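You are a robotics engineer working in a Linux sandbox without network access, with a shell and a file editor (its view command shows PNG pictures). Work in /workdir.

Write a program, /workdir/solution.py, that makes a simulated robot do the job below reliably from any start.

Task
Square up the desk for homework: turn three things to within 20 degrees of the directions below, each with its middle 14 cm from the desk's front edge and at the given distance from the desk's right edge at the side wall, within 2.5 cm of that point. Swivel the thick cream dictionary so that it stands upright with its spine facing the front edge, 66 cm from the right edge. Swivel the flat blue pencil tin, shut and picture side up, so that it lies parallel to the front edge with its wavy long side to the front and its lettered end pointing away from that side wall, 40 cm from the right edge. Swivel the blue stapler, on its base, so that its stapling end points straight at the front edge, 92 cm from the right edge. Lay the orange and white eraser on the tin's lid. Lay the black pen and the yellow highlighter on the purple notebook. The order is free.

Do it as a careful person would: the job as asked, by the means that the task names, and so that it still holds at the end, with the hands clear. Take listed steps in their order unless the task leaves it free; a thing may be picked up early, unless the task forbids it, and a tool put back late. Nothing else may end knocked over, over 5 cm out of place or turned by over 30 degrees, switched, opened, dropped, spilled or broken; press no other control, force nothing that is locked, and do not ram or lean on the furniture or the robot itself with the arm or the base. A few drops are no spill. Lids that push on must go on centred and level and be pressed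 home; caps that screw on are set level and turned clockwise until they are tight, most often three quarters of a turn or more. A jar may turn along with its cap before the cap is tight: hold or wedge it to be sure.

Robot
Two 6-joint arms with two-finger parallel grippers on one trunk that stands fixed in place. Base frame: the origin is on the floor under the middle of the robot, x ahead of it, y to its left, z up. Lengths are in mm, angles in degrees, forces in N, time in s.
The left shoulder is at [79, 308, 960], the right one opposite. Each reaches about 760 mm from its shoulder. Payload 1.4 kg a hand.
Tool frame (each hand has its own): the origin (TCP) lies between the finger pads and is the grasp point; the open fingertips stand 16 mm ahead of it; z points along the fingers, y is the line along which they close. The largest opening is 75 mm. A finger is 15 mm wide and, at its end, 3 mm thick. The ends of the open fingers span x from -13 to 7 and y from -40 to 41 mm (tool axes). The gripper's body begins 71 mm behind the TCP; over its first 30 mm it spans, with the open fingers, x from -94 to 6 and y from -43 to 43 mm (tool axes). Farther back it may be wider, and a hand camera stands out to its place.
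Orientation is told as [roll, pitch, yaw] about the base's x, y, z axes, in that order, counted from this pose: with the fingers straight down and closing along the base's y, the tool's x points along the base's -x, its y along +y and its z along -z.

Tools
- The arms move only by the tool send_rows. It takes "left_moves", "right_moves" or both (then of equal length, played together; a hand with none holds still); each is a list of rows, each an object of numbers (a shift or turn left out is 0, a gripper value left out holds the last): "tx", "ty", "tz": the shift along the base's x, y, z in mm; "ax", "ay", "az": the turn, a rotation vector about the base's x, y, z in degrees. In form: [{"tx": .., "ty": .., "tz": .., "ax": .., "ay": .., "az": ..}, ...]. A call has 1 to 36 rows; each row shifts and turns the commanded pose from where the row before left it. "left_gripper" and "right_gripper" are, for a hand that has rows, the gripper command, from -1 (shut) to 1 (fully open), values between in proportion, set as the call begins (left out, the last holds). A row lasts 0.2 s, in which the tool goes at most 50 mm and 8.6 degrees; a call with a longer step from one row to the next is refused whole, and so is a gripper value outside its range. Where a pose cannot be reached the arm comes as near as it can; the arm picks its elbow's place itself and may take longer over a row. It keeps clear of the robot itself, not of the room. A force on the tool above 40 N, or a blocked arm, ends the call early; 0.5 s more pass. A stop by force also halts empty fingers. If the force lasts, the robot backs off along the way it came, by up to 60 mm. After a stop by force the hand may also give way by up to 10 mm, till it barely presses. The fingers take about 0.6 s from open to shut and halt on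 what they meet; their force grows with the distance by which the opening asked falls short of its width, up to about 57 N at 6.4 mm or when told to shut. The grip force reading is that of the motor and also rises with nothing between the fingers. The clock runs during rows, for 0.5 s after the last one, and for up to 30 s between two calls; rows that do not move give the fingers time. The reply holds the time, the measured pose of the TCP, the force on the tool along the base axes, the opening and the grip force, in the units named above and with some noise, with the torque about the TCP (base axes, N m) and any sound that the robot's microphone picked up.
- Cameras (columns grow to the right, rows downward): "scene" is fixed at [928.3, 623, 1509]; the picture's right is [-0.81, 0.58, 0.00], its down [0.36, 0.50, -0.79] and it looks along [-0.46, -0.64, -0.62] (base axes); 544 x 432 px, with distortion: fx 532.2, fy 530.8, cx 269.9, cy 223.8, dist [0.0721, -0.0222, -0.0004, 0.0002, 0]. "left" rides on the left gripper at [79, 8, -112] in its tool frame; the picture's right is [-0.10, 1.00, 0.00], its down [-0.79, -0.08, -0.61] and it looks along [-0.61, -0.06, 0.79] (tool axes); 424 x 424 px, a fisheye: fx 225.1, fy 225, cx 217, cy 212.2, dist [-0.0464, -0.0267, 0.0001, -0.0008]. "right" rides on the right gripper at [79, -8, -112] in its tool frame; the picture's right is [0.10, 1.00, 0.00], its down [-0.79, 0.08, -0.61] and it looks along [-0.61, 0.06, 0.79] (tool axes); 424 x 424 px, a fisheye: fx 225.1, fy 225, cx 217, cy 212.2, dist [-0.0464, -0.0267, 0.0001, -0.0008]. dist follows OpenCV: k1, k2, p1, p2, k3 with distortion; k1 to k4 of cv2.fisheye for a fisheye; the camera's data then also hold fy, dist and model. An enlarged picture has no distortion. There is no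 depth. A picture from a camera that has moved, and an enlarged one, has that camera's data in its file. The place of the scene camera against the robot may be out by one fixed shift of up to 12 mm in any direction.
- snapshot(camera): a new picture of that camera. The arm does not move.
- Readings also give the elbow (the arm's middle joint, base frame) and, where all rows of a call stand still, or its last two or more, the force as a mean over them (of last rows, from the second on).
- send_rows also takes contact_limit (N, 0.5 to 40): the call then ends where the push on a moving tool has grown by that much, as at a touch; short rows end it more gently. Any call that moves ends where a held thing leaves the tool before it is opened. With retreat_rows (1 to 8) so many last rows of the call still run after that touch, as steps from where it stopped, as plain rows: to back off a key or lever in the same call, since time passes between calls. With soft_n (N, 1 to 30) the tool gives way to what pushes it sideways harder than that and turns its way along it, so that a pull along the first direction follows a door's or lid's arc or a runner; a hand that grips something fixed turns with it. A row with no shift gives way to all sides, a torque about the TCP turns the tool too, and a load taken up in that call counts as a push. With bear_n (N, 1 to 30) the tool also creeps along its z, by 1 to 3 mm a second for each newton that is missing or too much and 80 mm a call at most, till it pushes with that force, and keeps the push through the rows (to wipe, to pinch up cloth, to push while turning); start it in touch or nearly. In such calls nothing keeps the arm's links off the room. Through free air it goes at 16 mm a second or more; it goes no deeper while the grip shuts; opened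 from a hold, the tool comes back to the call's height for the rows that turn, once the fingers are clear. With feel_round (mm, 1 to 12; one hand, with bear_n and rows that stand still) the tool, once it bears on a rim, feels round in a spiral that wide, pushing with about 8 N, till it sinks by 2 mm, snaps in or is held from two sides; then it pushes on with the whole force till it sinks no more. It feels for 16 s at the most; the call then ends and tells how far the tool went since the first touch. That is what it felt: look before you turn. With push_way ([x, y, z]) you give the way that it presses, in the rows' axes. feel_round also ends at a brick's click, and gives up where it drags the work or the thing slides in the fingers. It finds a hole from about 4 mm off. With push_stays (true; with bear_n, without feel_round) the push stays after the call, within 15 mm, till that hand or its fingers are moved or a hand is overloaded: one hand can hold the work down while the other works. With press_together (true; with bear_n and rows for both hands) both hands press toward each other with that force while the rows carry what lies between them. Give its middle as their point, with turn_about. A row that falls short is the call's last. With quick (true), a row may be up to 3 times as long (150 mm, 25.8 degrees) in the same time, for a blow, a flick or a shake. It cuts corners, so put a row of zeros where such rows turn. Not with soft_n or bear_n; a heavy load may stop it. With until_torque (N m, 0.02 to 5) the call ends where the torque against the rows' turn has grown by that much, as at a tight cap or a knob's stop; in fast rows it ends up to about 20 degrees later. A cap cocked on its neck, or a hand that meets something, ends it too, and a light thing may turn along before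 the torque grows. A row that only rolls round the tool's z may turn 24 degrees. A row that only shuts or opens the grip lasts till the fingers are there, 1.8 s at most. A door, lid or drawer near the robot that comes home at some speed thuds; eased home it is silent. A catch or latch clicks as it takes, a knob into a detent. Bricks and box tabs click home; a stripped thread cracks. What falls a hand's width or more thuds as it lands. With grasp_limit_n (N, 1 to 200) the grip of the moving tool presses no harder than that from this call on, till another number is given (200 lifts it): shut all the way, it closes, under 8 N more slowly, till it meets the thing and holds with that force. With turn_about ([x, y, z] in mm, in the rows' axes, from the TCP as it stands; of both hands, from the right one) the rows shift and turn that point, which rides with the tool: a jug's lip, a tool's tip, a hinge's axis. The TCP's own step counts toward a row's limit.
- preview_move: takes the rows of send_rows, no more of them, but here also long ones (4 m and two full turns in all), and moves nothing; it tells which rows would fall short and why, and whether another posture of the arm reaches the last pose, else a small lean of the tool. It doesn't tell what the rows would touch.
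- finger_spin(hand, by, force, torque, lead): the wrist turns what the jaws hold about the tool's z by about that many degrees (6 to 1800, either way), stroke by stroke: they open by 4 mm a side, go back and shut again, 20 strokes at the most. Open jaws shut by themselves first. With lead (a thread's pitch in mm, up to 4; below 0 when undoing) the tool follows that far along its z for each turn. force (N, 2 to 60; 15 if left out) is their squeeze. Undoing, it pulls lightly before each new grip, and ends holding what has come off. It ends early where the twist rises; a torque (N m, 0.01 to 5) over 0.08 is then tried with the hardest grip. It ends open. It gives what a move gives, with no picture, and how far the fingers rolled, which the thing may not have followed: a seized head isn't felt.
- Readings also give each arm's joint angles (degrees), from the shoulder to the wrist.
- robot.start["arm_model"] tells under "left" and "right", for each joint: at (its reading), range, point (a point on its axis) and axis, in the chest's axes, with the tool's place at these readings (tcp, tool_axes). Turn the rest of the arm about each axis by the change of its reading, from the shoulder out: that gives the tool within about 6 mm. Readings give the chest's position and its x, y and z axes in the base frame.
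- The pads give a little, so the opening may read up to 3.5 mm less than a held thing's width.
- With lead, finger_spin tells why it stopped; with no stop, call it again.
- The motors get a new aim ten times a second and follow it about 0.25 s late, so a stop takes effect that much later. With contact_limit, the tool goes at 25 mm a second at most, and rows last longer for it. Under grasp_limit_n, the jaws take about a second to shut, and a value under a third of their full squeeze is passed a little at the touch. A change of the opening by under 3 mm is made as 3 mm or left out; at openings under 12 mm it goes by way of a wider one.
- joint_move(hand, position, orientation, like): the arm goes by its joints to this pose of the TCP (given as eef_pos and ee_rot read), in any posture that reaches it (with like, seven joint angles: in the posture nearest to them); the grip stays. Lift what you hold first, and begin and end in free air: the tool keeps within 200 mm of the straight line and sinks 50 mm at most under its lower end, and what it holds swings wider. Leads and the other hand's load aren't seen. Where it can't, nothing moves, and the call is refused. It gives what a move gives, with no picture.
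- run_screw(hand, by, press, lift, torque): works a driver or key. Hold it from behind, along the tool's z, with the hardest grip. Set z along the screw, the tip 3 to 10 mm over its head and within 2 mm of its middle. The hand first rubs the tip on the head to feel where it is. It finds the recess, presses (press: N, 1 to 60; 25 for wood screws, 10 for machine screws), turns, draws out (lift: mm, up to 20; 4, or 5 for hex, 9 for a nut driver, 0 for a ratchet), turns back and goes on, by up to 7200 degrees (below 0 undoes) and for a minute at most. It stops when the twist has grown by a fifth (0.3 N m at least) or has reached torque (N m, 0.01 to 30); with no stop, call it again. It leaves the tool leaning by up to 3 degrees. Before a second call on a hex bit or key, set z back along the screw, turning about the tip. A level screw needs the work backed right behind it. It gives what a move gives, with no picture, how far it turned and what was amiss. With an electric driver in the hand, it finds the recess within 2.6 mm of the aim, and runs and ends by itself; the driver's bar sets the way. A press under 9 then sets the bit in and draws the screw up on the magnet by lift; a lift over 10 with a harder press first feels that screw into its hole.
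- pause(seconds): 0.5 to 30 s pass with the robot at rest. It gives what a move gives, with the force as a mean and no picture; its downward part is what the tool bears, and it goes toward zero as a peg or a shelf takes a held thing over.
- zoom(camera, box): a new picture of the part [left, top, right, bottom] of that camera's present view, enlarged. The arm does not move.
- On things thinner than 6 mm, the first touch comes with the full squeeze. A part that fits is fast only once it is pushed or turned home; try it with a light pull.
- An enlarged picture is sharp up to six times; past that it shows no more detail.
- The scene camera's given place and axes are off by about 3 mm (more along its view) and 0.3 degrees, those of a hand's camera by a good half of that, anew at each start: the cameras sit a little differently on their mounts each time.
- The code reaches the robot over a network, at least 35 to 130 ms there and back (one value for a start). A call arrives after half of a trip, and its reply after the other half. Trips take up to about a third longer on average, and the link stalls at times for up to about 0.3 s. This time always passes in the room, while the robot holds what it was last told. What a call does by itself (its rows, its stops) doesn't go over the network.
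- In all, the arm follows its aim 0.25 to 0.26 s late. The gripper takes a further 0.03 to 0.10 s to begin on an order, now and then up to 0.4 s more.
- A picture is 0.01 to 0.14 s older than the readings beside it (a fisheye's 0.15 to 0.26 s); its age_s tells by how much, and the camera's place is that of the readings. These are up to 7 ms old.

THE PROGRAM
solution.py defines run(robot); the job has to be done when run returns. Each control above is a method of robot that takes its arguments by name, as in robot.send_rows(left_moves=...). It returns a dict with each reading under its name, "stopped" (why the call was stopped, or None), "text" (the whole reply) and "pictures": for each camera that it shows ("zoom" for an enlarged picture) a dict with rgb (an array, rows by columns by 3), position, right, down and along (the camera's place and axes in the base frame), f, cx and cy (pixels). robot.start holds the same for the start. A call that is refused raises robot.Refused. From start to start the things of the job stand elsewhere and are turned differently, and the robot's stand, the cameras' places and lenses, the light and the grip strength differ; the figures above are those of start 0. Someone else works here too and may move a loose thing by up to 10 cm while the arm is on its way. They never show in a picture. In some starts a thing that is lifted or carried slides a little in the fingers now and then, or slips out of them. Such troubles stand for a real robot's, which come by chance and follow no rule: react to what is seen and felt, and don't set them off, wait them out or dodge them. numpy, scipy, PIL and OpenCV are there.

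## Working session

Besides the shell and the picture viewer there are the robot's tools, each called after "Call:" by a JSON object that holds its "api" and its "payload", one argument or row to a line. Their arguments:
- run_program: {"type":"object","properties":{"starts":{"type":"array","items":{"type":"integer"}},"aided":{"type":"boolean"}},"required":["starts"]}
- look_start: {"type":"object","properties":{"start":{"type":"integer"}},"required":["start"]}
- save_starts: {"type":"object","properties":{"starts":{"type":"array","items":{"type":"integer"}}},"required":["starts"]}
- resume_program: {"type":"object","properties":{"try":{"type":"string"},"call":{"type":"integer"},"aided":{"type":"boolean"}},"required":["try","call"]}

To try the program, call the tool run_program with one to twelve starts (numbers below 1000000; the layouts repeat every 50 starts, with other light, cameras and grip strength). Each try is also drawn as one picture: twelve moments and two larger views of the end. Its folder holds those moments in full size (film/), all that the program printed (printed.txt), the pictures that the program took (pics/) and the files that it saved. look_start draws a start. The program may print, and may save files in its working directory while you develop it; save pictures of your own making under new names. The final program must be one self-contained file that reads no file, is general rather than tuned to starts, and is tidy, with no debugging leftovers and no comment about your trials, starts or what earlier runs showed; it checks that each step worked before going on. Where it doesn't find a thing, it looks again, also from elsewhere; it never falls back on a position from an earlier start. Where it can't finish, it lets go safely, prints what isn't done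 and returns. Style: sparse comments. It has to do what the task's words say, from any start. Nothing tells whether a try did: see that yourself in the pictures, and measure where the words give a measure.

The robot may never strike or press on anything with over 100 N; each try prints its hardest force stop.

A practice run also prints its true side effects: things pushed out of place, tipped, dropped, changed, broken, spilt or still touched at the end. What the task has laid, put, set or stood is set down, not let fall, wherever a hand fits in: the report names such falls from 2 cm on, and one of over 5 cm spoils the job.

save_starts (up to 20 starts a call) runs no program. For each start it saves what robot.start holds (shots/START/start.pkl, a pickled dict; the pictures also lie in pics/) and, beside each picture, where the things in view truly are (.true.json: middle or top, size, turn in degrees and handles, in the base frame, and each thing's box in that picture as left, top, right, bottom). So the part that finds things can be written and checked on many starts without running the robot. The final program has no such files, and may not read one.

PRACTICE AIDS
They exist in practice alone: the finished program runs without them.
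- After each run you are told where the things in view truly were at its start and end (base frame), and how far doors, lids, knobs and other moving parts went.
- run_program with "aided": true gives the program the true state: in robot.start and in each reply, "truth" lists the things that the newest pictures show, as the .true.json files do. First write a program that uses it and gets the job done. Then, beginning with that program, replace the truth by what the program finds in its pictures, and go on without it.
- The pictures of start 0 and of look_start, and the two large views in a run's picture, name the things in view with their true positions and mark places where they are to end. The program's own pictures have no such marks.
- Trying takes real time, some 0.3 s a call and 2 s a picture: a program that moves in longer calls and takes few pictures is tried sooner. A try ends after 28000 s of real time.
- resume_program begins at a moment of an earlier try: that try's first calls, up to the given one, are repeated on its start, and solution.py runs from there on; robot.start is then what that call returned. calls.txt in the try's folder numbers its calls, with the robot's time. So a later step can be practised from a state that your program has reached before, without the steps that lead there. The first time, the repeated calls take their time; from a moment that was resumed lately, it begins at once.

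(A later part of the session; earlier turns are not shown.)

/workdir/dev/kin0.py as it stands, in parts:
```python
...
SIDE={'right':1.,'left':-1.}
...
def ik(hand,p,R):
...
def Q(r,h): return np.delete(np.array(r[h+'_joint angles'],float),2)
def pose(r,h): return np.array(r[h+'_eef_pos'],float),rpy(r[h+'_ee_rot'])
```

```bash
cd /workdir/dev; python3 -c "
from kin0 import *
import pickle,cv2
np.set_printoptions(suppress=True,linewidth=200,precision=1)
L=pickle.load(open('../runs/003_start2/log.pkl','rb'))
prev={h:ik(h,*pose(L[0][3],h)) for h in SIDE}
k=0
for t,h,c,r in L:
    if t=='move' and h=='right':
        p,R=pose(r,h); qc=ik(h,*c); k+=1
        if k<30: print((p-c[0]),'dq',(qc-prev[h]).round(0),'lag',np.round(Q(r,h)-qc,1),r[h+'_force'])
        prev[h]=qc
ims=[r['pictures'][h]['rgb'][:,:,::-1] for t,h,c,r in L if t=='snap']
ims=ims[:8]+ims[12:16]
cv2.imwrite('../v/m.png',np.vstack([np.hstack(ims[i*4:i*4+4]) for i in range(3)]))
r=[r for t,h,c,r in L if t=='snap'][0]; print(r.keys()); print(r['truth'][:2])
"
```

```text
[-2.2 -1.6 -0.1] dq [-30.  20. -11. -26.  -3. -36.] lag [-0.1 -0.2  0.2  0.4  0.3  0.2] [-5.1, 0.4, -1.2]
[-0.6 -2.9  1.9] dq [  7.   4.   1.  -6. -17. -39.] lag [-0.3 -0.3  0.   0.2  0.3  0.2] [-1.8, 1.1, -0.5]
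[ 0.3  1.7 -5.1] dq [ -3. -22.  26.  -4.  47. 106.] lag [ 0.2  0.9  0.1 -0.3 -0.3 -0.5] [0.6, 0.1, -2.5]
[ 3.3 -3.   3.2] dq [   2.   32.  -36.    9.  -50. -119.] lag [-0.3 -0.  -0.6  0.   0.3  0.1] [-0.7, 0.5, 0.3]
[ 1.7 -2.8  2.7] dq [-0.  0. -1.  0. -0. -0.] lag [-0.3 -0.4  0.1 -0.3  0.3  0.2] [-8.9, -0.6, -0.4]
[ 2.9 -2.6  2.5] dq [-0.  0. -1.  0. -0. -0.] lag [-0.3 -0.1 -0.2 -0.4  0.3  0.2] [-10.8, 1.0, -1.4]
[ 2.8 -2.2  1.7] dq [-0.  0. -1.  0. -0. -0.] lag [-0.3 -0.3  0.1 -0.6  0.2  0.2] [-7.2, -0.2, 0.0]
[ 3.1 -2.4  1.5] dq [ 0. -0.  0. -0.  0.  0.] lag [-0.2 -0.1 -0.1 -0.5  0.1 -0.1] [-7.8, 0.4, -1.2]
[ 2.9 -1.9  1.8] dq [ 0. -0.  0. -0.  0.  0.] lag [-0.3 -0.1 -0.2 -0.4  0.1 -0.3] [-2.5, -1.6, -0.6]
[ 3.  -2.2  3.7] dq [ 0.  0.  0. -1.  0.  0.] lag [-0.3 -0.1 -0.6  0.2  0.1 -0.3] [-3.8, -0.7, 0.3]
[ 4.6 -2.1  6.6] dq [ 0.  0.  0. -1.  0.  0.] lag [-0.3 -0.2 -0.9  0.1  0.1 -0.3] [0.7, -0.6, 2.2]
[ 4.4 -2.   3.7] dq [ 0. -0. -0.  1.  0.  0.] lag [-0.3 -0.1 -0.5 -0.3  0.1 -0.3] [-2.8, -0.2, -0.4]
[ 3.4 -2.2  0.6] dq [ 0. -0. -0.  1.  0.  0.] lag [-0.3 -0.  -0.1 -0.6  0.1 -0.3] [-1.5, -0.1, 0.3]
[ 1.7 -2.5 -2.7] dq [ 0. -0. -0.  1.  0.  0.] lag [-0.3  0.2  0.4 -0.8  0.1 -0.3] [-3.7, -0.9, -0.2]
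[ 2.9 -1.3  1.9] dq [  9. -12.  18. -16.  47. 106.] lag [-0.2  0.  -0.3 -0.4 -0.1 -0.5] [-4.8, -1.4, -0.1]
[ 5.6 -2.4 -4.2] dq [ 2. -3.  6.  5. -2. 12.] lag [-0.2  1.5 -1.2 -0.2  0.6 -0.3] [5.1, 0.0, 0.3]
[2.2 0.3 1.4] dq [-13.   2.  -5.   7. -21. -53.] lag [ 0.3 -0.3  0.1 -0.6  0.4  0.2] [-2.7, 0.5, -0.8]
[-0.3 -0.  -3.9] dq [ 13.  -1.  -4. -10.   4.   7.] lag [-0.   0.5 -0.   0.1 -0.2 -0.2] [0.3, -0.5, -0.6]
[-0.7 -0.5 -2. ] dq [-0.  0. -1.  0. -0. -0.] lag [-0.1  0.2  0.2 -0.1 -0.2 -0.2] [-7.7, -1.8, -1.9]
[0.1 0.6 1.2] dq [-0.  0. -1.  0. -0. -0.] lag [-0.  -0.2  0.2 -0.3 -0.2 -0.1] [-1.8, -0.9, 0.9]
[-0.1  0.5  0.6] dq [-0.  0. -1.  0. -0. -0.] lag [ 0.  -0.3  0.4 -0.4 -0.2 -0.1] [-5.4, 0.0, -0.5]
[ 1.8 -0.1  1.9] dq [ 0.  0. -0.  0.  0.  0.] lag [-0.1 -0.3  0.2 -0.5 -0.3 -0.2] [-4.0, -1.2, -1.2]
[ 1.6 -0.8  0.9] dq [ 0.  0. -0.  0.  0.  0.] lag [-0.2 -0.3  0.3 -0.5 -0.2 -0.2] [-5.0, -2.5, 0.1]
[ 1.5 -0.8  2.2] dq [ 0.  0.  1. -1.  0.  0.] lag [-0.2 -0.1 -0.3  0.1 -0.2 -0.2] [-3.7, -0.9, -0.8]
[ 3.6 -0.4  4.6] dq [ 0.  0.  1. -1.  0.  0.] lag [-0.2 -0.1 -0.8  0.1 -0.2 -0.2] [-1.4, -0.2, 1.9]
[ 3.6 -0.5  1.7] dq [ 0. -0. -1.  1.  0.  0.] lag [-0.2  0.  -0.3 -0.5 -0.2 -0.2] [-0.1, 0.3, 0.4]
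[ 2.5 -0.6 -1.3] dq [ 0. -0. -1.  1.  0.  0.] lag [-0.2  0.1  0.2 -0.7 -0.2 -0.2] [-4.5, -1.8, -1.9]
[ 2.1 -0.7 -3. ] dq [ 0. -0. -1.  1.  0.  0.] lag [-0.2  0.2  0.3 -0.9 -0.2 -0.2] [-1.8, -0.5, -0.8]
[ 2.8 -1.  -2.4] dq [-10. -27.  50. -27. -31. -50.] lag [-0.1  0.9 -0.5 -0.3  0.4  0. ] [3.0, 0.7, 0.2]
dict_keys(['stopped', 'text', 'taken', 'truth', 'pictures'])
[{'name': 'book', 'centre': [527.0, 185.0, 887.0], 'size': [52.0, 150.0, 215.0], 'yaw': -45.0, 'tilt': 0, 'foot_top_z': [780.0, 995.0]}, {'name': 'desk front strip', 'top': [505.0, 140.0, 780.0], 'size': [1240.0, 250.0], 'yaw': -90.0}]
```

View /workdir/v/m.png

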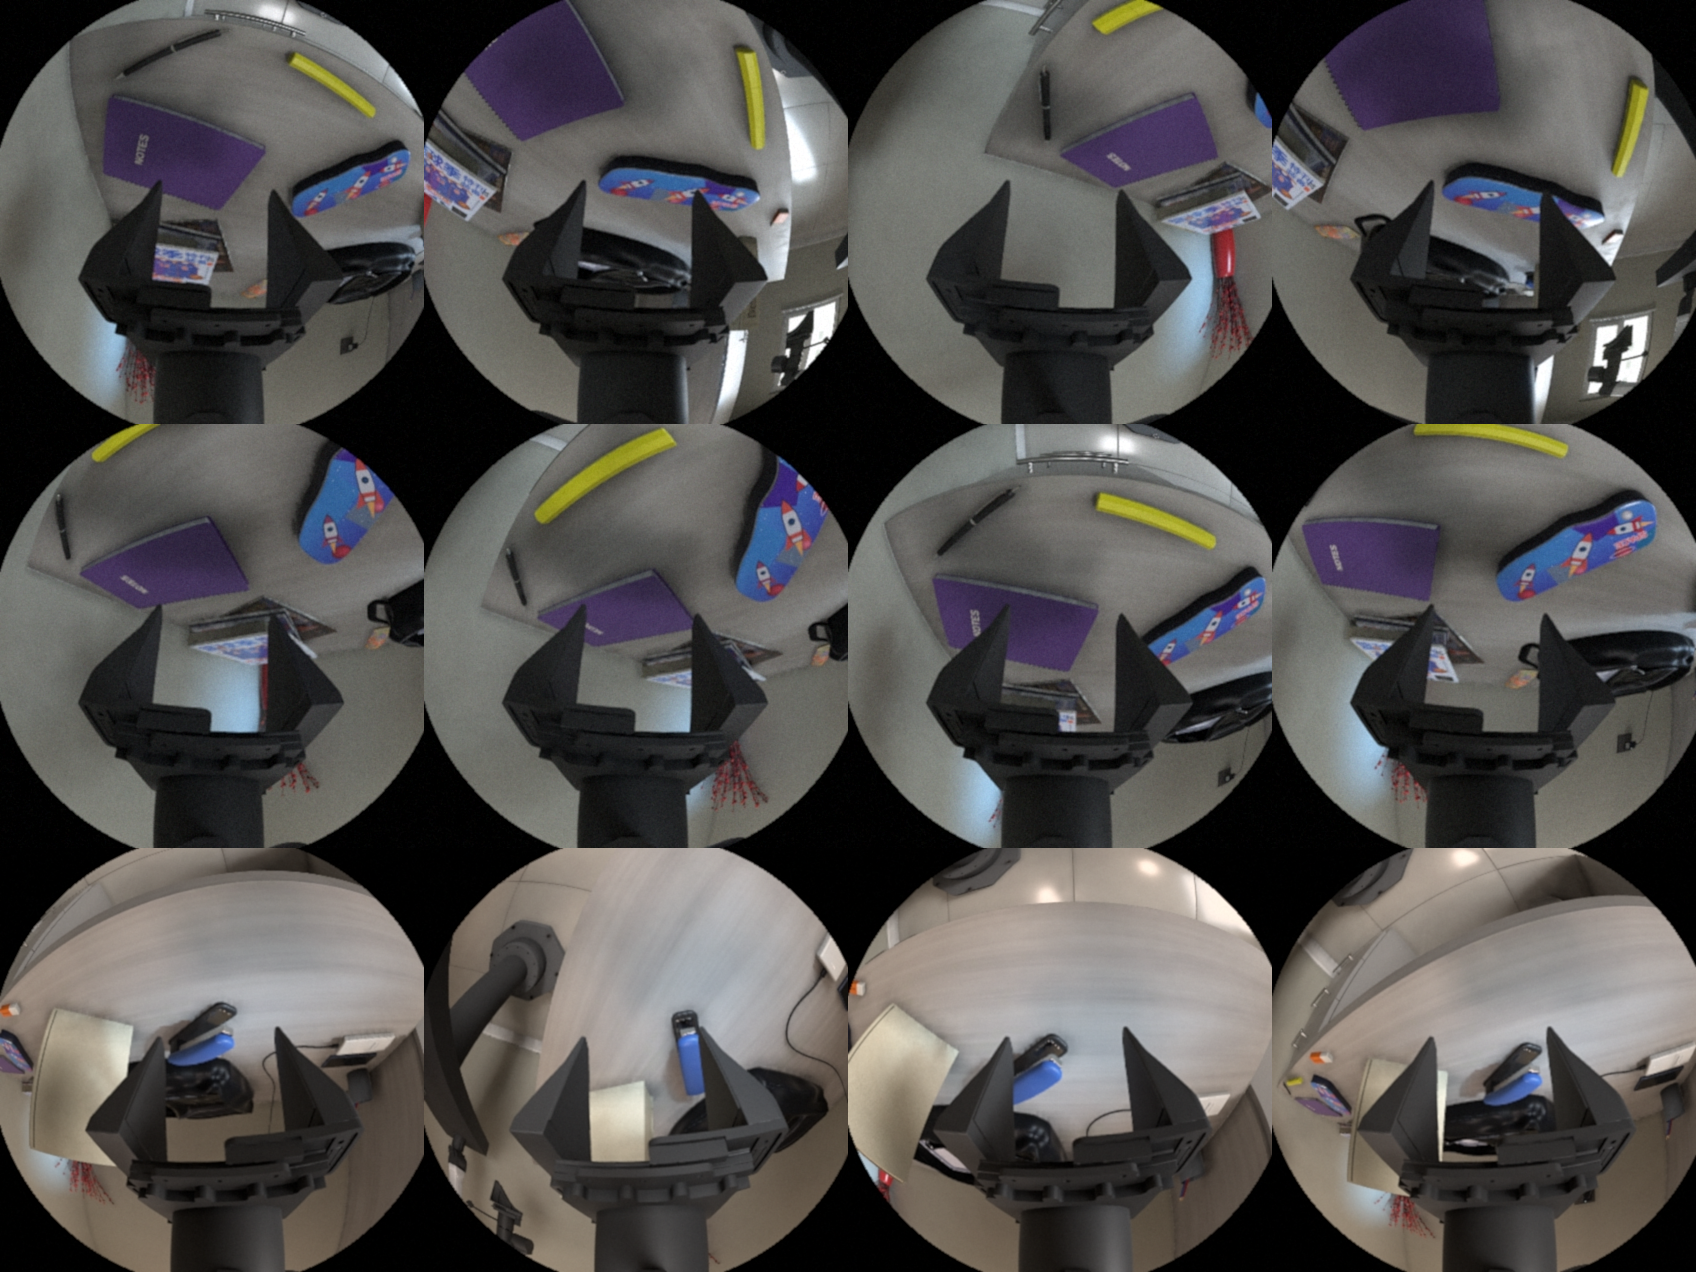

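```bash
cd /workdir/dev; cat > cam0.py <<'E'
import numpy as np, cv2
class Cam:
    def __init__(s,pic):
        s.rgb=pic['rgb']; s.pos=np.array(pic['position'],float)
        U,_,V=np.linalg.svd(np.stack([pic['right'],pic['down'],pic['along']],1)); s.R=U@V
        s.f=np.array([pic['f'],pic.get('fy',pic['f'])]); s.c=np.array([pic['cx'],pic['cy']]); s.model=pic.get('model'); s.k=pic.get('dist')
    def project(s,P):
        q=(np.asarray(P,float)-s.pos)@s.R
        if s.model=='fisheye':
            r=np.hypot(q[...,0],q[...,1])+1e-9; t=np.arctan2(r,q[...,2]); k=s.k; t2=t*t
            d=t*(1+t2*(k[0]+t2*(k[1]+t2*(k[2]+t2*k[3])))); n=q[...,:2]*(d/r)[...,None]
        else:
            n=q[...,:2]/q[...,2:]
            if s.model:
                k=s.k; x,y=n[...,0],n[...,1]; r2=x*x+y*y; g=1+r2*(k[0]+r2*(k[1]+r2*k[4]))
                n=np.stack([x*g+2*k[2]*x*y+k[3]*(r2+2*x*x),y*g+k[2]*(r2+2*y*y)+2*k[3]*x*y],-1)
        return n*s.f+s.c
    def sample(s,P):
        uv=s.project(P).astype(np.float32); return cv2.remap(s.rgb,uv[...,0],uv[...,1],cv2.INTER_CUBIC)
def rz(a):
    a=np.radians(a); return np.array([[np.cos(a),-np.sin(a),0],[np.sin(a),np.cos(a),0],[0,0,1]])
def ortho(cam,c,yaw,z,hx,hy,res,grid=10):
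    X,Y=np.meshgrid(np.arange(-hx,hx,res),-np.arange(-hy,hy,res)); P=np.stack([X,Y,0*X],-1)@rz(yaw).T+[c[0],c[1],z]
    im=np.ascontiguousarray((255*(cam.sample(P)/255.)**.7).astype(np.uint8)[:,:,::-1])
    if grid:
        for x in range(-int(hx//grid)*grid,int(hx),grid):
            for y in range(-int(hy//grid)*grid,int(hy),grid):
                cv2.circle(im,(int(round((x+hx)/res)),int(round((hy-y)/res))),2 if (x%50==0 and y%50==0) else 0,(0,0,255) if x*y==0 else (0,255,0),-1)
    return im
E
python3 -c "
from cam0 import *
import pickle
rows=[]
for s in (1,2):
    L=pickle.load(open(f'../runs/003_start{s}/log.pkl','rb')); T={t['name']:t for t in L[0][3]['truth']}
    Z=[Cam(r['pictures']['zoom']) for t,h,c,r in L if t=='zoom']
    t=T['blue pencil tin']; a=ortho(Z[0],t['centre'],t['yaw'],805,135,55,1/3)
    t=T['book']; b=ortho(Z[1],t['centre'],t['yaw']+90,995,135,55,1/3)
    t=T['eraser']; c=ortho(Z[4 if s==1 else 3],t['centre'],t['yaw'],792,135,30,1/3)
    t=T['pen']; d=ortho(Z[5 if s==1 else 4],t['centre'],t['yaw'],785,135,30,1/3)
    t=T['highlighter']; e=ortho(Z[5 if s==1 else 0],t['centre'],t['yaw'],788,135,30,1/3)
    rows.append(np.vstack([a,b,c,d,e]))
cv2.imwrite('../v/m.png',np.hstack(rows))
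"
```

```text
(no output)
```

View /workdir/v/m.png

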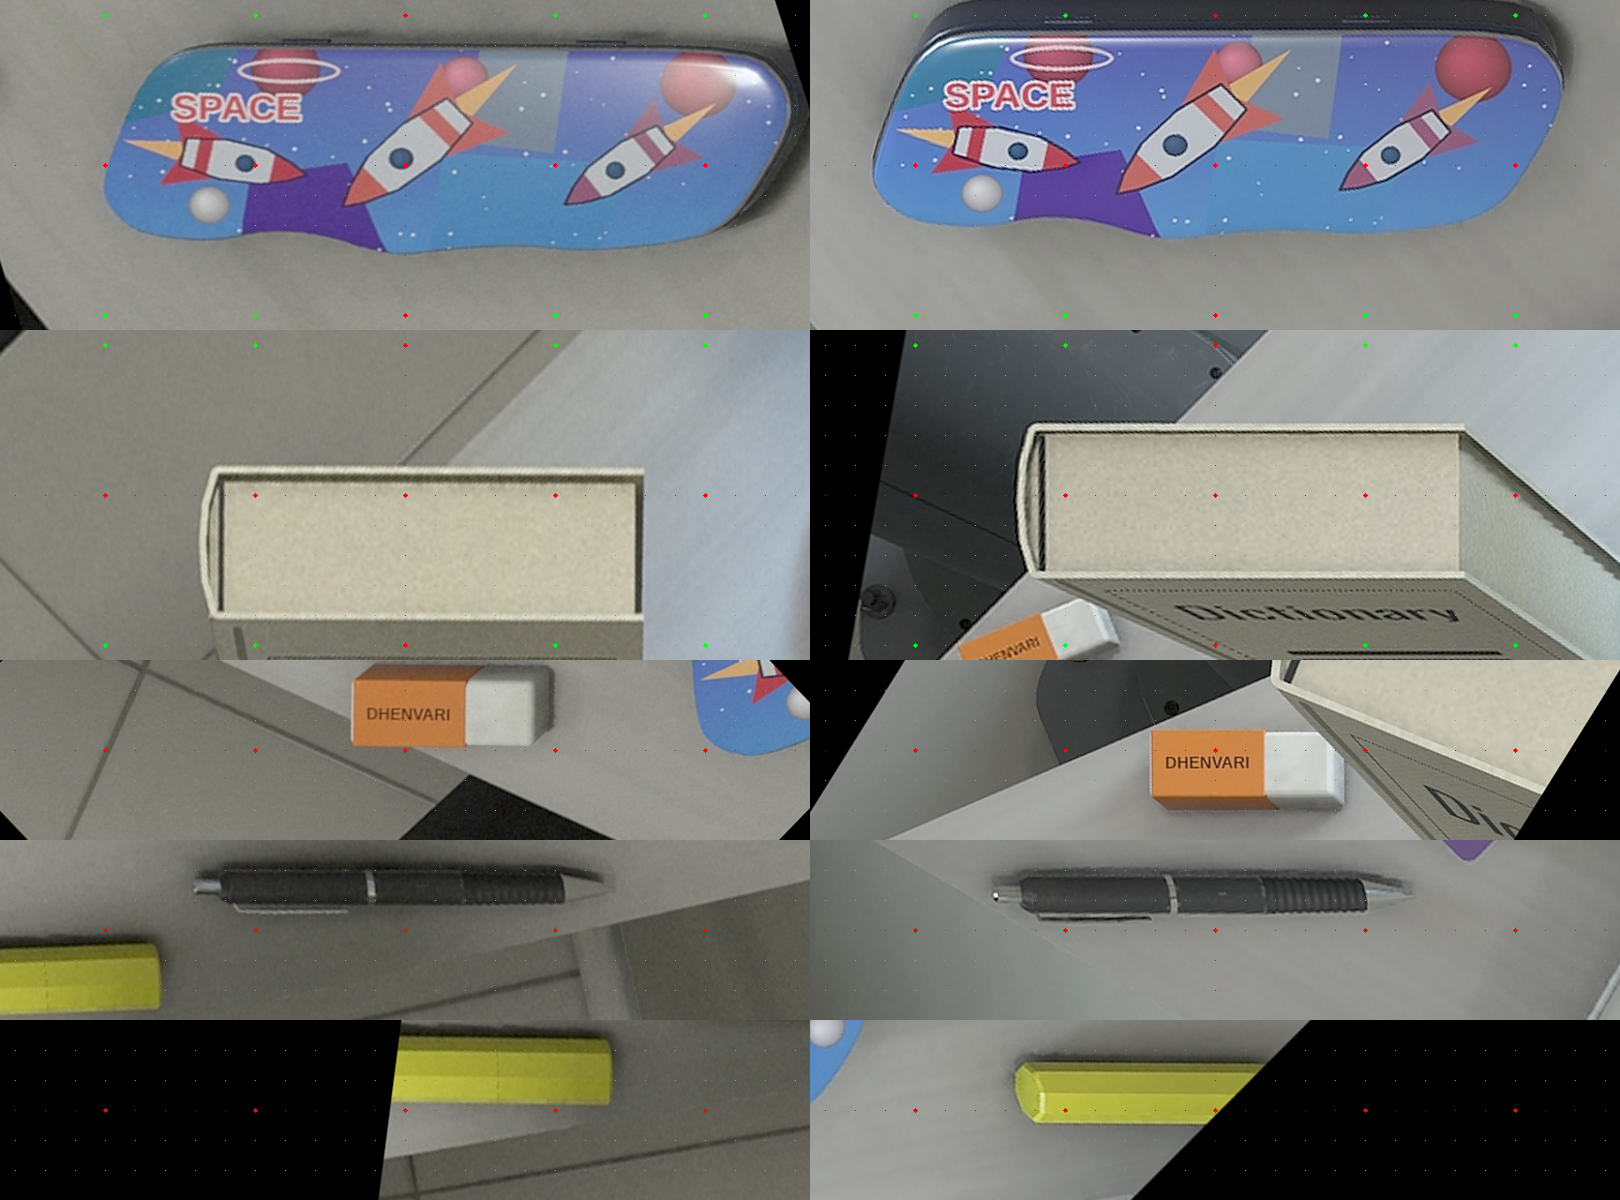

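```bash
cd /workdir/dev; python3 -c "
from cam0 import *
import pickle
L=pickle.load(open(f'../runs/003_start1/log.pkl','rb')); T={t['name']:t for t in L[0][3]['truth']}
Z=[Cam(r['pictures']['zoom']) for t,h,c,r in L if t=='zoom']
t=T['notebook']; a=ortho(Z[3],t['centre'],t['yaw']+90,793,135,100,1/2)
t=T['stapler']; b=ortho(Z[2],t['centre'],t['yaw'],820,90,40,1/3)
def side(cam,t):
    X,Zz=np.meshgrid(np.arange(-90,90,1/3),np.arange(70,-20,-1/3)); P=np.stack([X,0*X+18*np.sign(((cam.pos-t['centre'])@rz(t['yaw']))[1]),Zz],-1)@rz(t['yaw']).T+[*t['centre'][:2],780]
    im=np.ascontiguousarray((255*(cam.sample(P)/255.)**.6).astype(np.uint8)[:,:,::-1])
    for x in range(0,540,30):
        for y in range(0,270,30): cv2.circle(im,(x,y),1,(0,0,255) if x==270 or y==210 else (0,255,0),-1)
    return im
S=[]
for s in (10,12,0):
    st=pickle.load(open(f'../shots/{s}/start.pkl','rb')); import json
    TT={t['name']:t for t in json.load(open(f'../shots/{s}/pics/000_scene.true.json'))['things']}
    S.append(side(Cam(st['pictures']['scene']),TT['stapler']))
col1=np.vstack([a,b,S[0]])
g=lambda im:(255*(im[:,:,::-1]/255.)**.55).astype(np.uint8)
L2=pickle.load(open(f'../runs/003_start2/log.pkl','rb'))
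Z2=[r['pictures']['zoom']['rgb'] for t,h,c,r in L2 if t=='zoom']
col2=np.vstack([g(Z[6].rgb),g(Z[7].rgb)]); col3=np.vstack([g(Z2[-1]),g(Z[-1].rgb)])
H=max(c.shape[0] for c in (col1,col2,col3))
cv2.imwrite('../v/m.png',np.hstack([cv2.copyMakeBorder(c,0,H-c.shape[0],0,0,0) for c in (col1,col2,col3)]))
"
```

```text
(no output)
```

View /workdir/v/m.png

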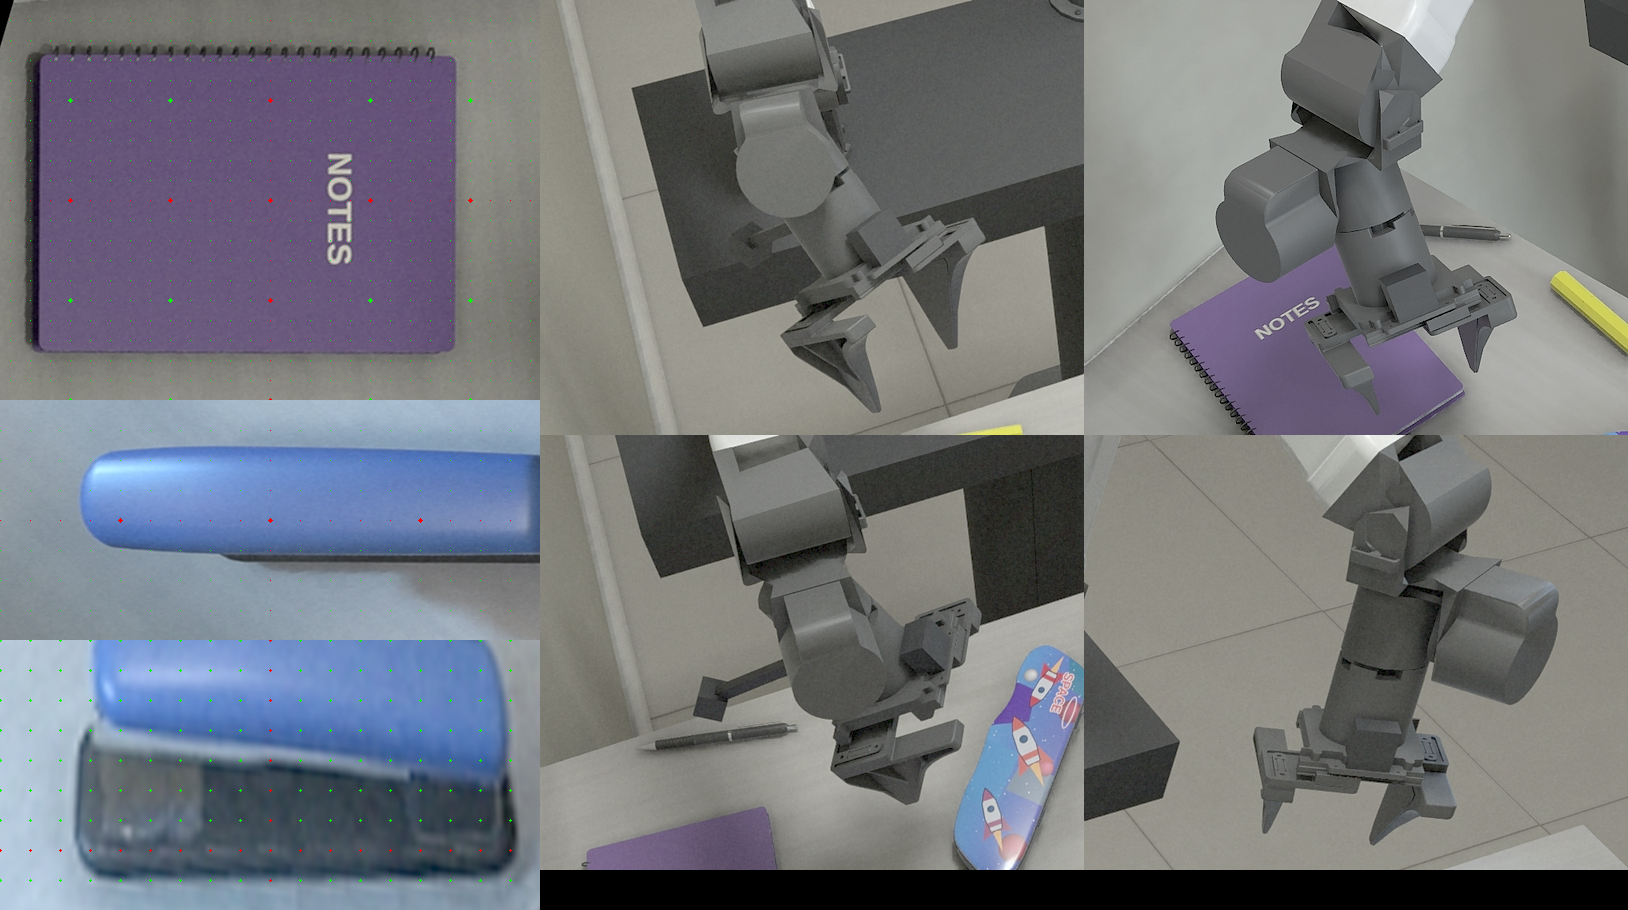

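```bash
cd /workdir/dev; python3 -c "
from cam0 import *
import pickle
np.set_printoptions(suppress=True,linewidth=200,precision=1)
for s in (1,2):
    L=pickle.load(open(f'../runs/003_start{s}/log.pkl','rb')); T={t['name']:t for t in L[0][3]['truth']}
    Z=[Cam(r['pictures']['zoom']) for t,h,c,r in L if t=='zoom']
    t=T['blue pencil tin']; a=ortho(Z[0],t['centre'],t['yaw'],805,135,55,1/3,0).astype(float)
    sat=(a.max(2)-a.min(2))>32
    m=cv2.morphologyEx(sat.astype(np.uint8),cv2.MORPH_CLOSE,np.ones((3,3)))
    c=max(cv2.findContours(m,0,1)[0],key=cv2.contourArea)
    p=cv2.approxPolyDP(c,1.6,True)[:,0].astype(float); P=np.stack([p[:,0]/3-135,55-p[:,1]/3],1); print(P.min(0),P.max(0)); P-=(P.min(0)+P.max(0))/2; print(P.round(1).tolist())
# gripper mask
ims={h:[] for h in ('left','right')}
for s in (1,2):
    L=pickle.load(open(f'../runs/003_start{s}/log.pkl','rb'))
    for t,h,c,r in L:
        if t=='snap': ims[h].append(r['pictures'][h]['rgb'])
out=[]
for h in ims:
    m=np.percentile(np.array(ims[h][12:]),85,axis=0); m=(255*(m/255)**.6).astype(np.uint8)[:,:,::-1]; m=cv2.resize(m,None,fx=2,fy=2)
    for x in range(0,424,20):
        for y in range(0,424,20): cv2.circle(m,(2*x,2*y),2 if x%100==0 and y%100==0 else 1,(0,0,255) if x%100==0 and y%100==0 else (0,255,0),-1)
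    out.append(m)
cv2.imwrite('../v/m.png',np.hstack(out))
for s in range(8):
    st=pickle.load(open(f'../shots/{s}/start.pkl','rb'))
    import kin0
    for h in ('left','right'):
        c=Cam(st['pictures'][h]); p,R=kin0.pose(st,h); print(s,h,(c.pos-p)@R,c.f,c.c,c.k.tolist(),(R.T@c.R)[:,2]*100)
"
```

```text
[-100.7  -29.3] [127.3  38.3]
[[-114.0, -13.5], [-111.3, -19.2], [-105.0, -24.8], [-98.0, -27.5], [-86.3, -29.2], [-76.3, -29.2], [-62.7, -26.5], [-52.0, -26.2], [-40.0, -27.8], [-17.7, -33.8], [-10.3, -33.8], [0.7, -32.2], [16.7, -31.2], [52.7, -32.5], [70.7, -30.8], [85.3, -27.5], [91.7, -24.2], [95.7, -20.5], [102.0, -12.2], [108.7, -0.8], [113.3, 9.5], [114.0, 14.5], [112.7, 20.2], [109.7, 24.8], [105.3, 29.2], [99.7, 31.2], [75.7, 33.5], [41.3, 33.5], [40.3, 32.5], [35.7, 1.2], [35.0, 0.5], [13.7, 2.8], [14.0, 3.8], [19.0, 5.5], [20.0, 6.8], [9.7, 11.5], [9.3, 12.5], [22.0, 27.8], [15.0, 24.2], [13.7, 24.2], [12.3, 28.2], [10.0, 30.5], [11.7, 32.2], [10.7, 33.8], [-82.7, 33.8], [-88.7, 32.5], [-93.0, 30.5], [-96.7, 27.8], [-100.0, 23.8], [-104.7, 15.5], [-110.3, 2.2], [-113.3, -6.8]]
[-114.   -24.3] [115.   43.7]
[[-114.5, -15.0], [-112.2, -20.0], [-104.8, -26.3], [-97.8, -28.7], [-86.8, -30.0], [-76.2, -30.0], [-64.2, -27.3], [-53.2, -26.7], [-43.2, -27.7], [-18.2, -34.0], [-9.5, -34.0], [15.2, -31.3], [50.2, -32.3], [71.8, -30.3], [86.8, -26.7], [92.8, -23.3], [97.5, -19.0], [103.5, -10.7], [111.8, 4.3], [114.5, 12.3], [114.5, 18.0], [112.2, 23.7], [106.5, 29.7], [100.2, 32.0], [76.2, 34.0], [42.5, 34.0], [41.2, 32.7], [39.8, 27.0], [36.8, 5.0], [35.8, 4.7], [34.8, 7.0], [34.5, 3.3], [32.2, 3.7], [31.5, 4.7], [31.2, 3.3], [30.2, 3.0], [30.2, 1.3], [26.5, 1.7], [26.2, 3.0], [27.8, 4.3], [27.8, 5.0], [26.2, 5.3], [26.2, 7.0], [27.8, 7.3], [27.2, 9.7], [26.8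, 8.0], [25.5, 7.3], [25.8, 5.0], [24.8, 5.3], [24.8, 6.3], [22.8, 4.0], [15.8, 2.3], [15.8, 3.7], [21.2, 6.0], [10.5, 11.3], [10.5, 12.7], [22.8, 27.3], [15.2, 24.0], [14.2, 27.0], [10.8, 30.3], [12.2, 33.0], [10.5, 34.0], [-42.8, 33.7], [-41.5, 32.0], [-41.8, 30.3], [-38.5, 29.0], [-38.5, 27.7], [-41.8, 27.7], [-46.2, 29.0], [-55.8, 29.0], [-56.2, 30.0], [-54.2, 30.7], [-43.5, 30.3], [-51.5, 31.7], [-51.2, 32.7], [-44.8, 33.3], [-82.8, 33.3], [-92.2, 30.3], [-97.5, 26.7], [-102.2, 21.0], [-106.2, 13.3], [-112.2, -1.7], [-114.5, -10.0]]
0 left [  79.3    9.1 -112.2] [225.1 225. ] [217.  212.2] [-0.0464, -0.0267, 0.0001, -0.0008] [-61.   -6.1  79. ]
0 right [  79.2   -7.3 -113. ] [225.1 225. ] [217.  212.2] [-0.0464, -0.0267, 0.0001, -0.0008] [-61.    5.7  79. ]
1 left [  79.6    8.4 -112.2] [225.1 225. ] [217.  212.2] [-0.0464, -0.0267, 0.0001, -0.0008] [-60.9  -5.8  79.1]
1 right [  78.9   -7.5 -112.8] [225.1 225. ] [217.  212.2] [-0.0464, -0.0267, 0.0001, -0.0008] [-60.8   6.1  79.2]
2 left [  80.3    7.6 -112.3] [225.1 225. ] [217.  212.2] [-0.0464, -0.0267, 0.0001, -0.0008] [-60.8  -5.9  79.2]
2 right [  79.6   -8.2 -112.5] [225.1 225. ] [217.  212.2] [-0.0464, -0.0267, 0.0001, -0.0008] [-60.9   6.   79.1]
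3 left [  78.9    6.3 -112.3] [225.1 225. ] [217.  212.2] [-0.0464, -0.0267, 0.0001, -0.0008] [-60.8  -5.8  79.2]
3 right [  78.8   -8.6 -112.8] [225.1 225. ] [217.  212.2] [-0.0464, -0.0267, 0.0001, -0.0008] [-60.9   6.1  79.1]
4 left [  77.8    7.2 -112.1] [225.1 225. ] [217.  212.2] [-0.0464, -0.0267, 0.0001, -0.0008] [-61.   -5.8  79.1]
4 right [  78.5   -8.  -112.7] [225.1 225. ] [217.  212.2] [-0.0464, -0.0267, 0.0001, -0.0008] [-61.   6.  79.]
5 left [  79.9    7.6 -112.3] [225.1 225. ] [217.  212.2] [-0.0464, -0.0267, 0.0001, -0.0008] [-61.   -6.1  79. ]
5 right [  79.7   -7.7 -112.5] [225.1 225. ] [217.  212.2] [-0.0464, -0.0267, 0.0001, -0.0008] [-61.    5.9  79. ]
6 left [  79.2    8.6 -112.1] [225.1 225. ] [217.  212.2] [-0.0464, -0.0267, 0.0001, -0.0008] [-60.9  -5.9  79.1]
6 right [  79.    -7.4 -112.4] [225.1 225. ] [217.  212.2] [-0.0464, -0.0267, 0.0001, -0.0008] [-60.9   6.1  79.1]
7 left [  79.7    7.3 -112.4] [225.1 225. ] [217.  212.2] [-0.0464, -0.0267, 0.0001, -0.0008] [-60.9  -5.8  79.1]
7 right [  79.6   -8.  -112.4] [225.1 225. ] [217.  212.2] [-0.0464, -0.0267, 0.0001, -0.0008] [-60.9   6.1  79.1]
```

View /workdir/v/m.png

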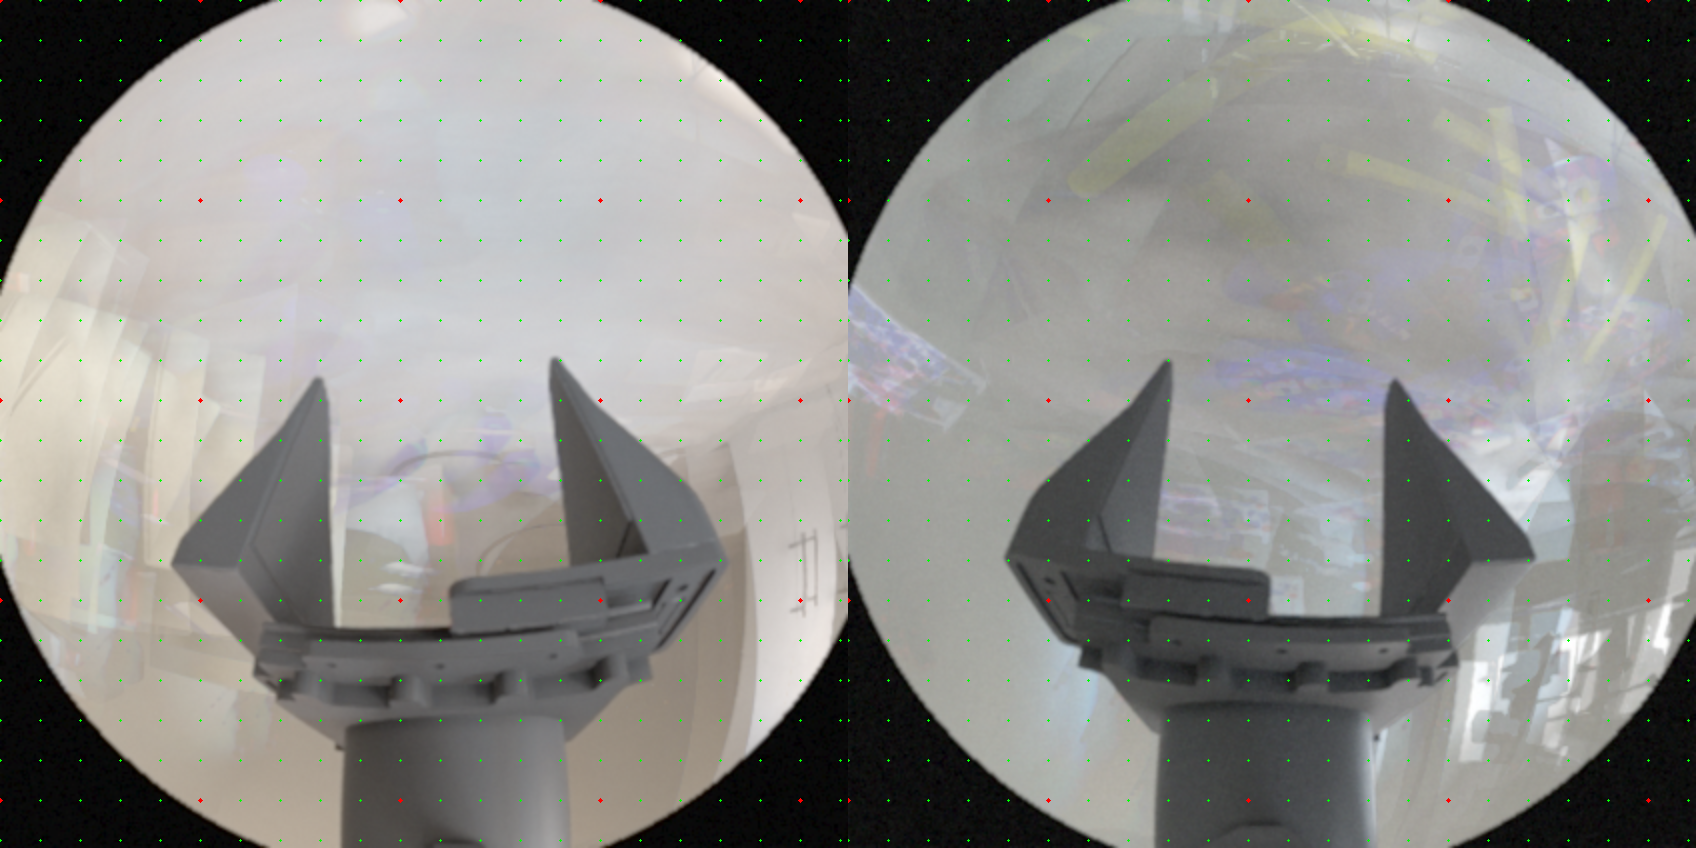

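Call:
{"api": "save_starts", "payload": {
  "starts": [50,51,52,53,54,55,56,57,58,59,60,61,62,63,64,65,66,67,69]
}}

```text
shots/50: start.pkl, pics/000_scene.true.json, pics/000_right.true.json, pics/000_left.true.json
shots/51: start.pkl, pics/000_scene.true.json, pics/000_right.true.json, pics/000_left.true.json
shots/52: start.pkl, pics/000_scene.true.json, pics/000_right.true.json, pics/000_left.true.json
shots/53: start.pkl, pics/000_scene.true.json, pics/000_right.true.json, pics/000_left.true.json
shots/54: start.pkl, pics/000_scene.true.json, pics/000_right.true.json, pics/000_left.true.json
shots/55: start.pkl, pics/000_scene.true.json, pics/000_right.true.json, pics/000_left.true.json
shots/56: start.pkl, pics/000_scene.true.json, pics/000_right.true.json, pics/000_left.true.json
shots/57: start.pkl, pics/000_scene.true.json, pics/000_right.true.json, pics/000_left.true.json
shots/58: start.pkl, pics/000_scene.true.json, pics/000_right.true.json, pics/000_left.true.json
shots/59: start.pkl, pics/000_scene.true.json, pics/000_right.true.json, pics/000_left.true.json
shots/60: start.pkl, pics/000_scene.true.json, pics/000_right.true.json, pics/000_left.true.json
shots/61: start.pkl, pics/000_scene.true.json, pics/000_right.true.json, pics/000_left.true.json
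shots/62: start.pkl, pics/000_scene.true.json, pics/000_right.true.json, pics/000_left.true.json
shots/63: start.pkl, pics/000_scene.true.json, pics/000_right.true.json, pics/000_left.true.json
shots/64: start.pkl, pics/000_scene.true.json, pics/000_right.true.json, pics/000_left.true.json
shots/65: start.pkl, pics/000_scene.true.json, pics/000_right.true.json, pics/000_left.true.json
shots/66: start.pkl, pics/000_scene.true.json, pics/000_right.true.json, pics/000_left.true.json
shots/67: start.pkl, pics/000_scene.true.json, pics/000_right.true.json, pics/000_left.true.json
shots/69: start.pkl, pics/000_scene.true.json, pics/000_right.true.json, pics/000_left.true.json
```

Call:
{"api": "save_starts", "payload": {
  "starts": [100,101,102,103,104,105,106,107,108,109,110,111,112,113,114,115,116,117,119]
}}

```text
shots/100: start.pkl, pics/000_scene.true.json, pics/000_right.true.json, pics/000_left.true.json
shots/101: start.pkl, pics/000_scene.true.json, pics/000_right.true.json, pics/000_left.true.json
shots/102: start.pkl, pics/000_scene.true.json, pics/000_right.true.json, pics/000_left.true.json
shots/103: start.pkl, pics/000_scene.true.json, pics/000_right.true.json, pics/000_left.true.json
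shots/104: start.pkl, pics/000_scene.true.json, pics/000_right.true.json, pics/000_left.true.json
shots/105: start.pkl, pics/000_scene.true.json, pics/000_right.true.json, pics/000_left.true.json
shots/106: start.pkl, pics/000_scene.true.json, pics/000_right.true.json, pics/000_left.true.json
shots/107: start.pkl, pics/000_scene.true.json, pics/000_right.true.json, pics/000_left.true.json
shots/108: start.pkl, pics/000_scene.true.json, pics/000_right.true.json, pics/000_left.true.json
shots/109: start.pkl, pics/000_scene.true.json, pics/000_right.true.json, pics/000_left.true.json
shots/110: start.pkl, pics/000_scene.true.json, pics/000_right.true.json, pics/000_left.true.json
shots/111: start.pkl, pics/000_scene.true.json, pics/000_right.true.json, pics/000_left.true.json
shots/112: start.pkl, pics/000_scene.true.json, pics/000_right.true.json, pics/000_left.true.json
shots/113: start.pkl, pics/000_scene.true.json, pics/000_right.true.json, pics/000_left.true.json
shots/114: start.pkl, pics/000_scene.true.json, pics/000_right.true.json, pics/000_left.true.json
shots/115: start.pkl, pics/000_scene.true.json, pics/000_right.true.json, pics/000_left.true.json
shots/116: start.pkl, pics/000_scene.true.json, pics/000_right.true.json, pics/000_left.true.json
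shots/117: start.pkl, pics/000_scene.true.json, pics/000_right.true.json, pics/000_left.true.json
shots/119: start.pkl, pics/000_scene.true.json, pics/000_right.true.json, pics/000_left.true.json
```

```bash
cd /workdir/dev; cat > data.py <<'E'
import pickle,json,os,numpy as np
ALL=sorted(int(x) for x in os.listdir('/workdir/shots') if os.path.exists(f'/workdir/shots/{x}/start.pkl'))
NAMES={'book':'book','blue pencil tin':'tin','stapler':'stapler','eraser':'eraser','pen':'pen','highlighter':'highlighter','notebook':'notebook'}
def conv(things):
    T={}
    for t in things:
        if t['name'] in NAMES: T[NAMES[t['name']]]=np.array([*t['centre'][:2],t['yaw']+(90 if t['name'] in('book','notebook') else 0)],float)
        if t['name']=='desk front strip': T['desk']=np.array([t['top'][0]-135,t['top'][1]-690,0.])
    return T
def load(s):
    st=pickle.load(open(f'/workdir/shots/{s}/start.pkl','rb')); th=[]
    for c in ['scene','left','right']: th+=json.load(open(f'/workdir/shots/{s}/pics/000_{c}.true.json'))['things']
    return st,conv(th)
E
python3 -c "
from cam0 import *; from data import *
import kin0
np.set_printoptions(suppress=True,linewidth=200,precision=1)
for s in (0,50,100,3,53,103):
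    st,T=load(s); print(s,st['pictures']['scene']['position'],st['left_eef_pos'],{k:v.tolist() for k,v in T.items() if k in('desk','book','tin','pen','eraser')})
ims=[]
for s in (0,53,112,13,116,67,8,55,103,60):
    st,T=load(s); c=Cam(st['pictures']['scene'])
    im=ortho(c,T['desk'][:2]+[150,500],90,780,640,270,3,0); ims.append(im)
cv2.imwrite('../v/m.png',cv2.resize(np.vstack([np.hstack(ims[i*2:i*2+2]) for i in range(5)]),None,fx=1.6,fy=1.6))
# finger tips
for s in ALL[:8]:
    st,T=load(s); o=[]
    for h,(u,v) in (('right',(160,181)),('left',(277,179))):
        g=st['pictures'][h]['rgb'].astype(float).mean(2); row=g[v+40,u-20:u+20]; d=np.abs(np.diff(row)); i=d.argmax(); w=d[i-2:i+3]; 
        c=Cam(st['pictures'][h]); p,R=kin0.pose(st,h)
        o.append((round(u-20+.5+(w*np.arange(i-2,i+3)).sum()/w.sum(),1),c.project(p+R@[-20,37.5*(1 if h=='left' else -1),-15]).round(1).tolist()))
    print(s,o)
"
```

```text
0 [ 928.3  623.  1509. ] [290.5, 413.7, 996.3] {'book': [553.0, 93.0, 45.0], 'desk': [370.0, -550.0, 0.0], 'tin': [529.0, -132.0, -40.0], 'eraser': [395.0, -7.0, 3.0], 'pen': [414.0, -422.0, 70.0]}
50 [ 784.1  646.9 1589. ] [291.7, 414.4, 994.7] {'book': [553.0, 93.0, 45.0], 'desk': [370.0, -550.0, 0.0], 'tin': [529.0, -132.0, -40.0], 'eraser': [395.0, -7.0, 3.0], 'pen': [414.0, -422.0, 70.0]}
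100 [ 927.9  676.1 1438.8] [291.4, 414.6, 994.5] {'book': [553.0, 93.0, 45.0], 'desk': [370.0, -550.0, 0.0], 'tin': [529.0, -132.0, -40.0], 'eraser': [395.0, -7.0, 3.0], 'pen': [414.0, -422.0, 70.0]}
3 [ 655.7  815.1 1468.5] [285.9, 430.9, 995.4] {'book': [663.0, 60.0, 45.0], 'desk': [420.0, -550.0, 0.0], 'tin': [579.0, -132.0, -40.0], 'eraser': [496.0, 13.0, 5.0], 'pen': [466.0, -382.0, -114.0]}
53 [ 857.5  465.  1750. ] [284.1, 429.6, 996.2] {'book': [663.0, 60.0, 45.0], 'desk': [420.0, -550.0, 0.0], 'tin': [579.0, -132.0, -40.0], 'eraser': [496.0, 13.0, 5.0], 'pen': [466.0, -382.0, -114.0]}
103 [1132.7  451.3 1554. ] [285.9, 430.6, 995.7] {'book': [663.0, 60.0, 45.0], 'desk': [420.0, -550.0, 0.0], 'tin': [579.0, -132.0, -40.0], 'eraser': [496.0, 13.0, 5.0], 'pen': [466.0, -382.0, -114.0]}
0 [(np.float64(156.8), [154.1, 237.0]), (np.float64(277.3), [278.1, 238.5])]
1 [(np.float64(157.6), [153.5, 237.6]), (np.float64(277.7), [278.5, 238.9])]
2 [(np.float64(159.4), [154.8, 238.3]), (np.float64(277.0), [279.8, 239.7])]
3 [(np.float64(158.8), [155.2, 237.3]), (np.float64(272.6), [282.0, 238.0])]
4 [(np.float64(158.8), [154.5, 236.9]), (np.float64(277.2), [280.6, 236.6])]
5 [(np.float64(160.3), [154.4, 238.4]), (np.float64(277.8), [280.4, 238.7])]
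6 [(np.float64(158.0), [153.3, 237.7]), (np.float64(273.9), [278.5, 238.5])]
7 [(np.float64(158.5), [154.3, 238.7]), (np.float64(275.5), [280.2, 238.7])]
```

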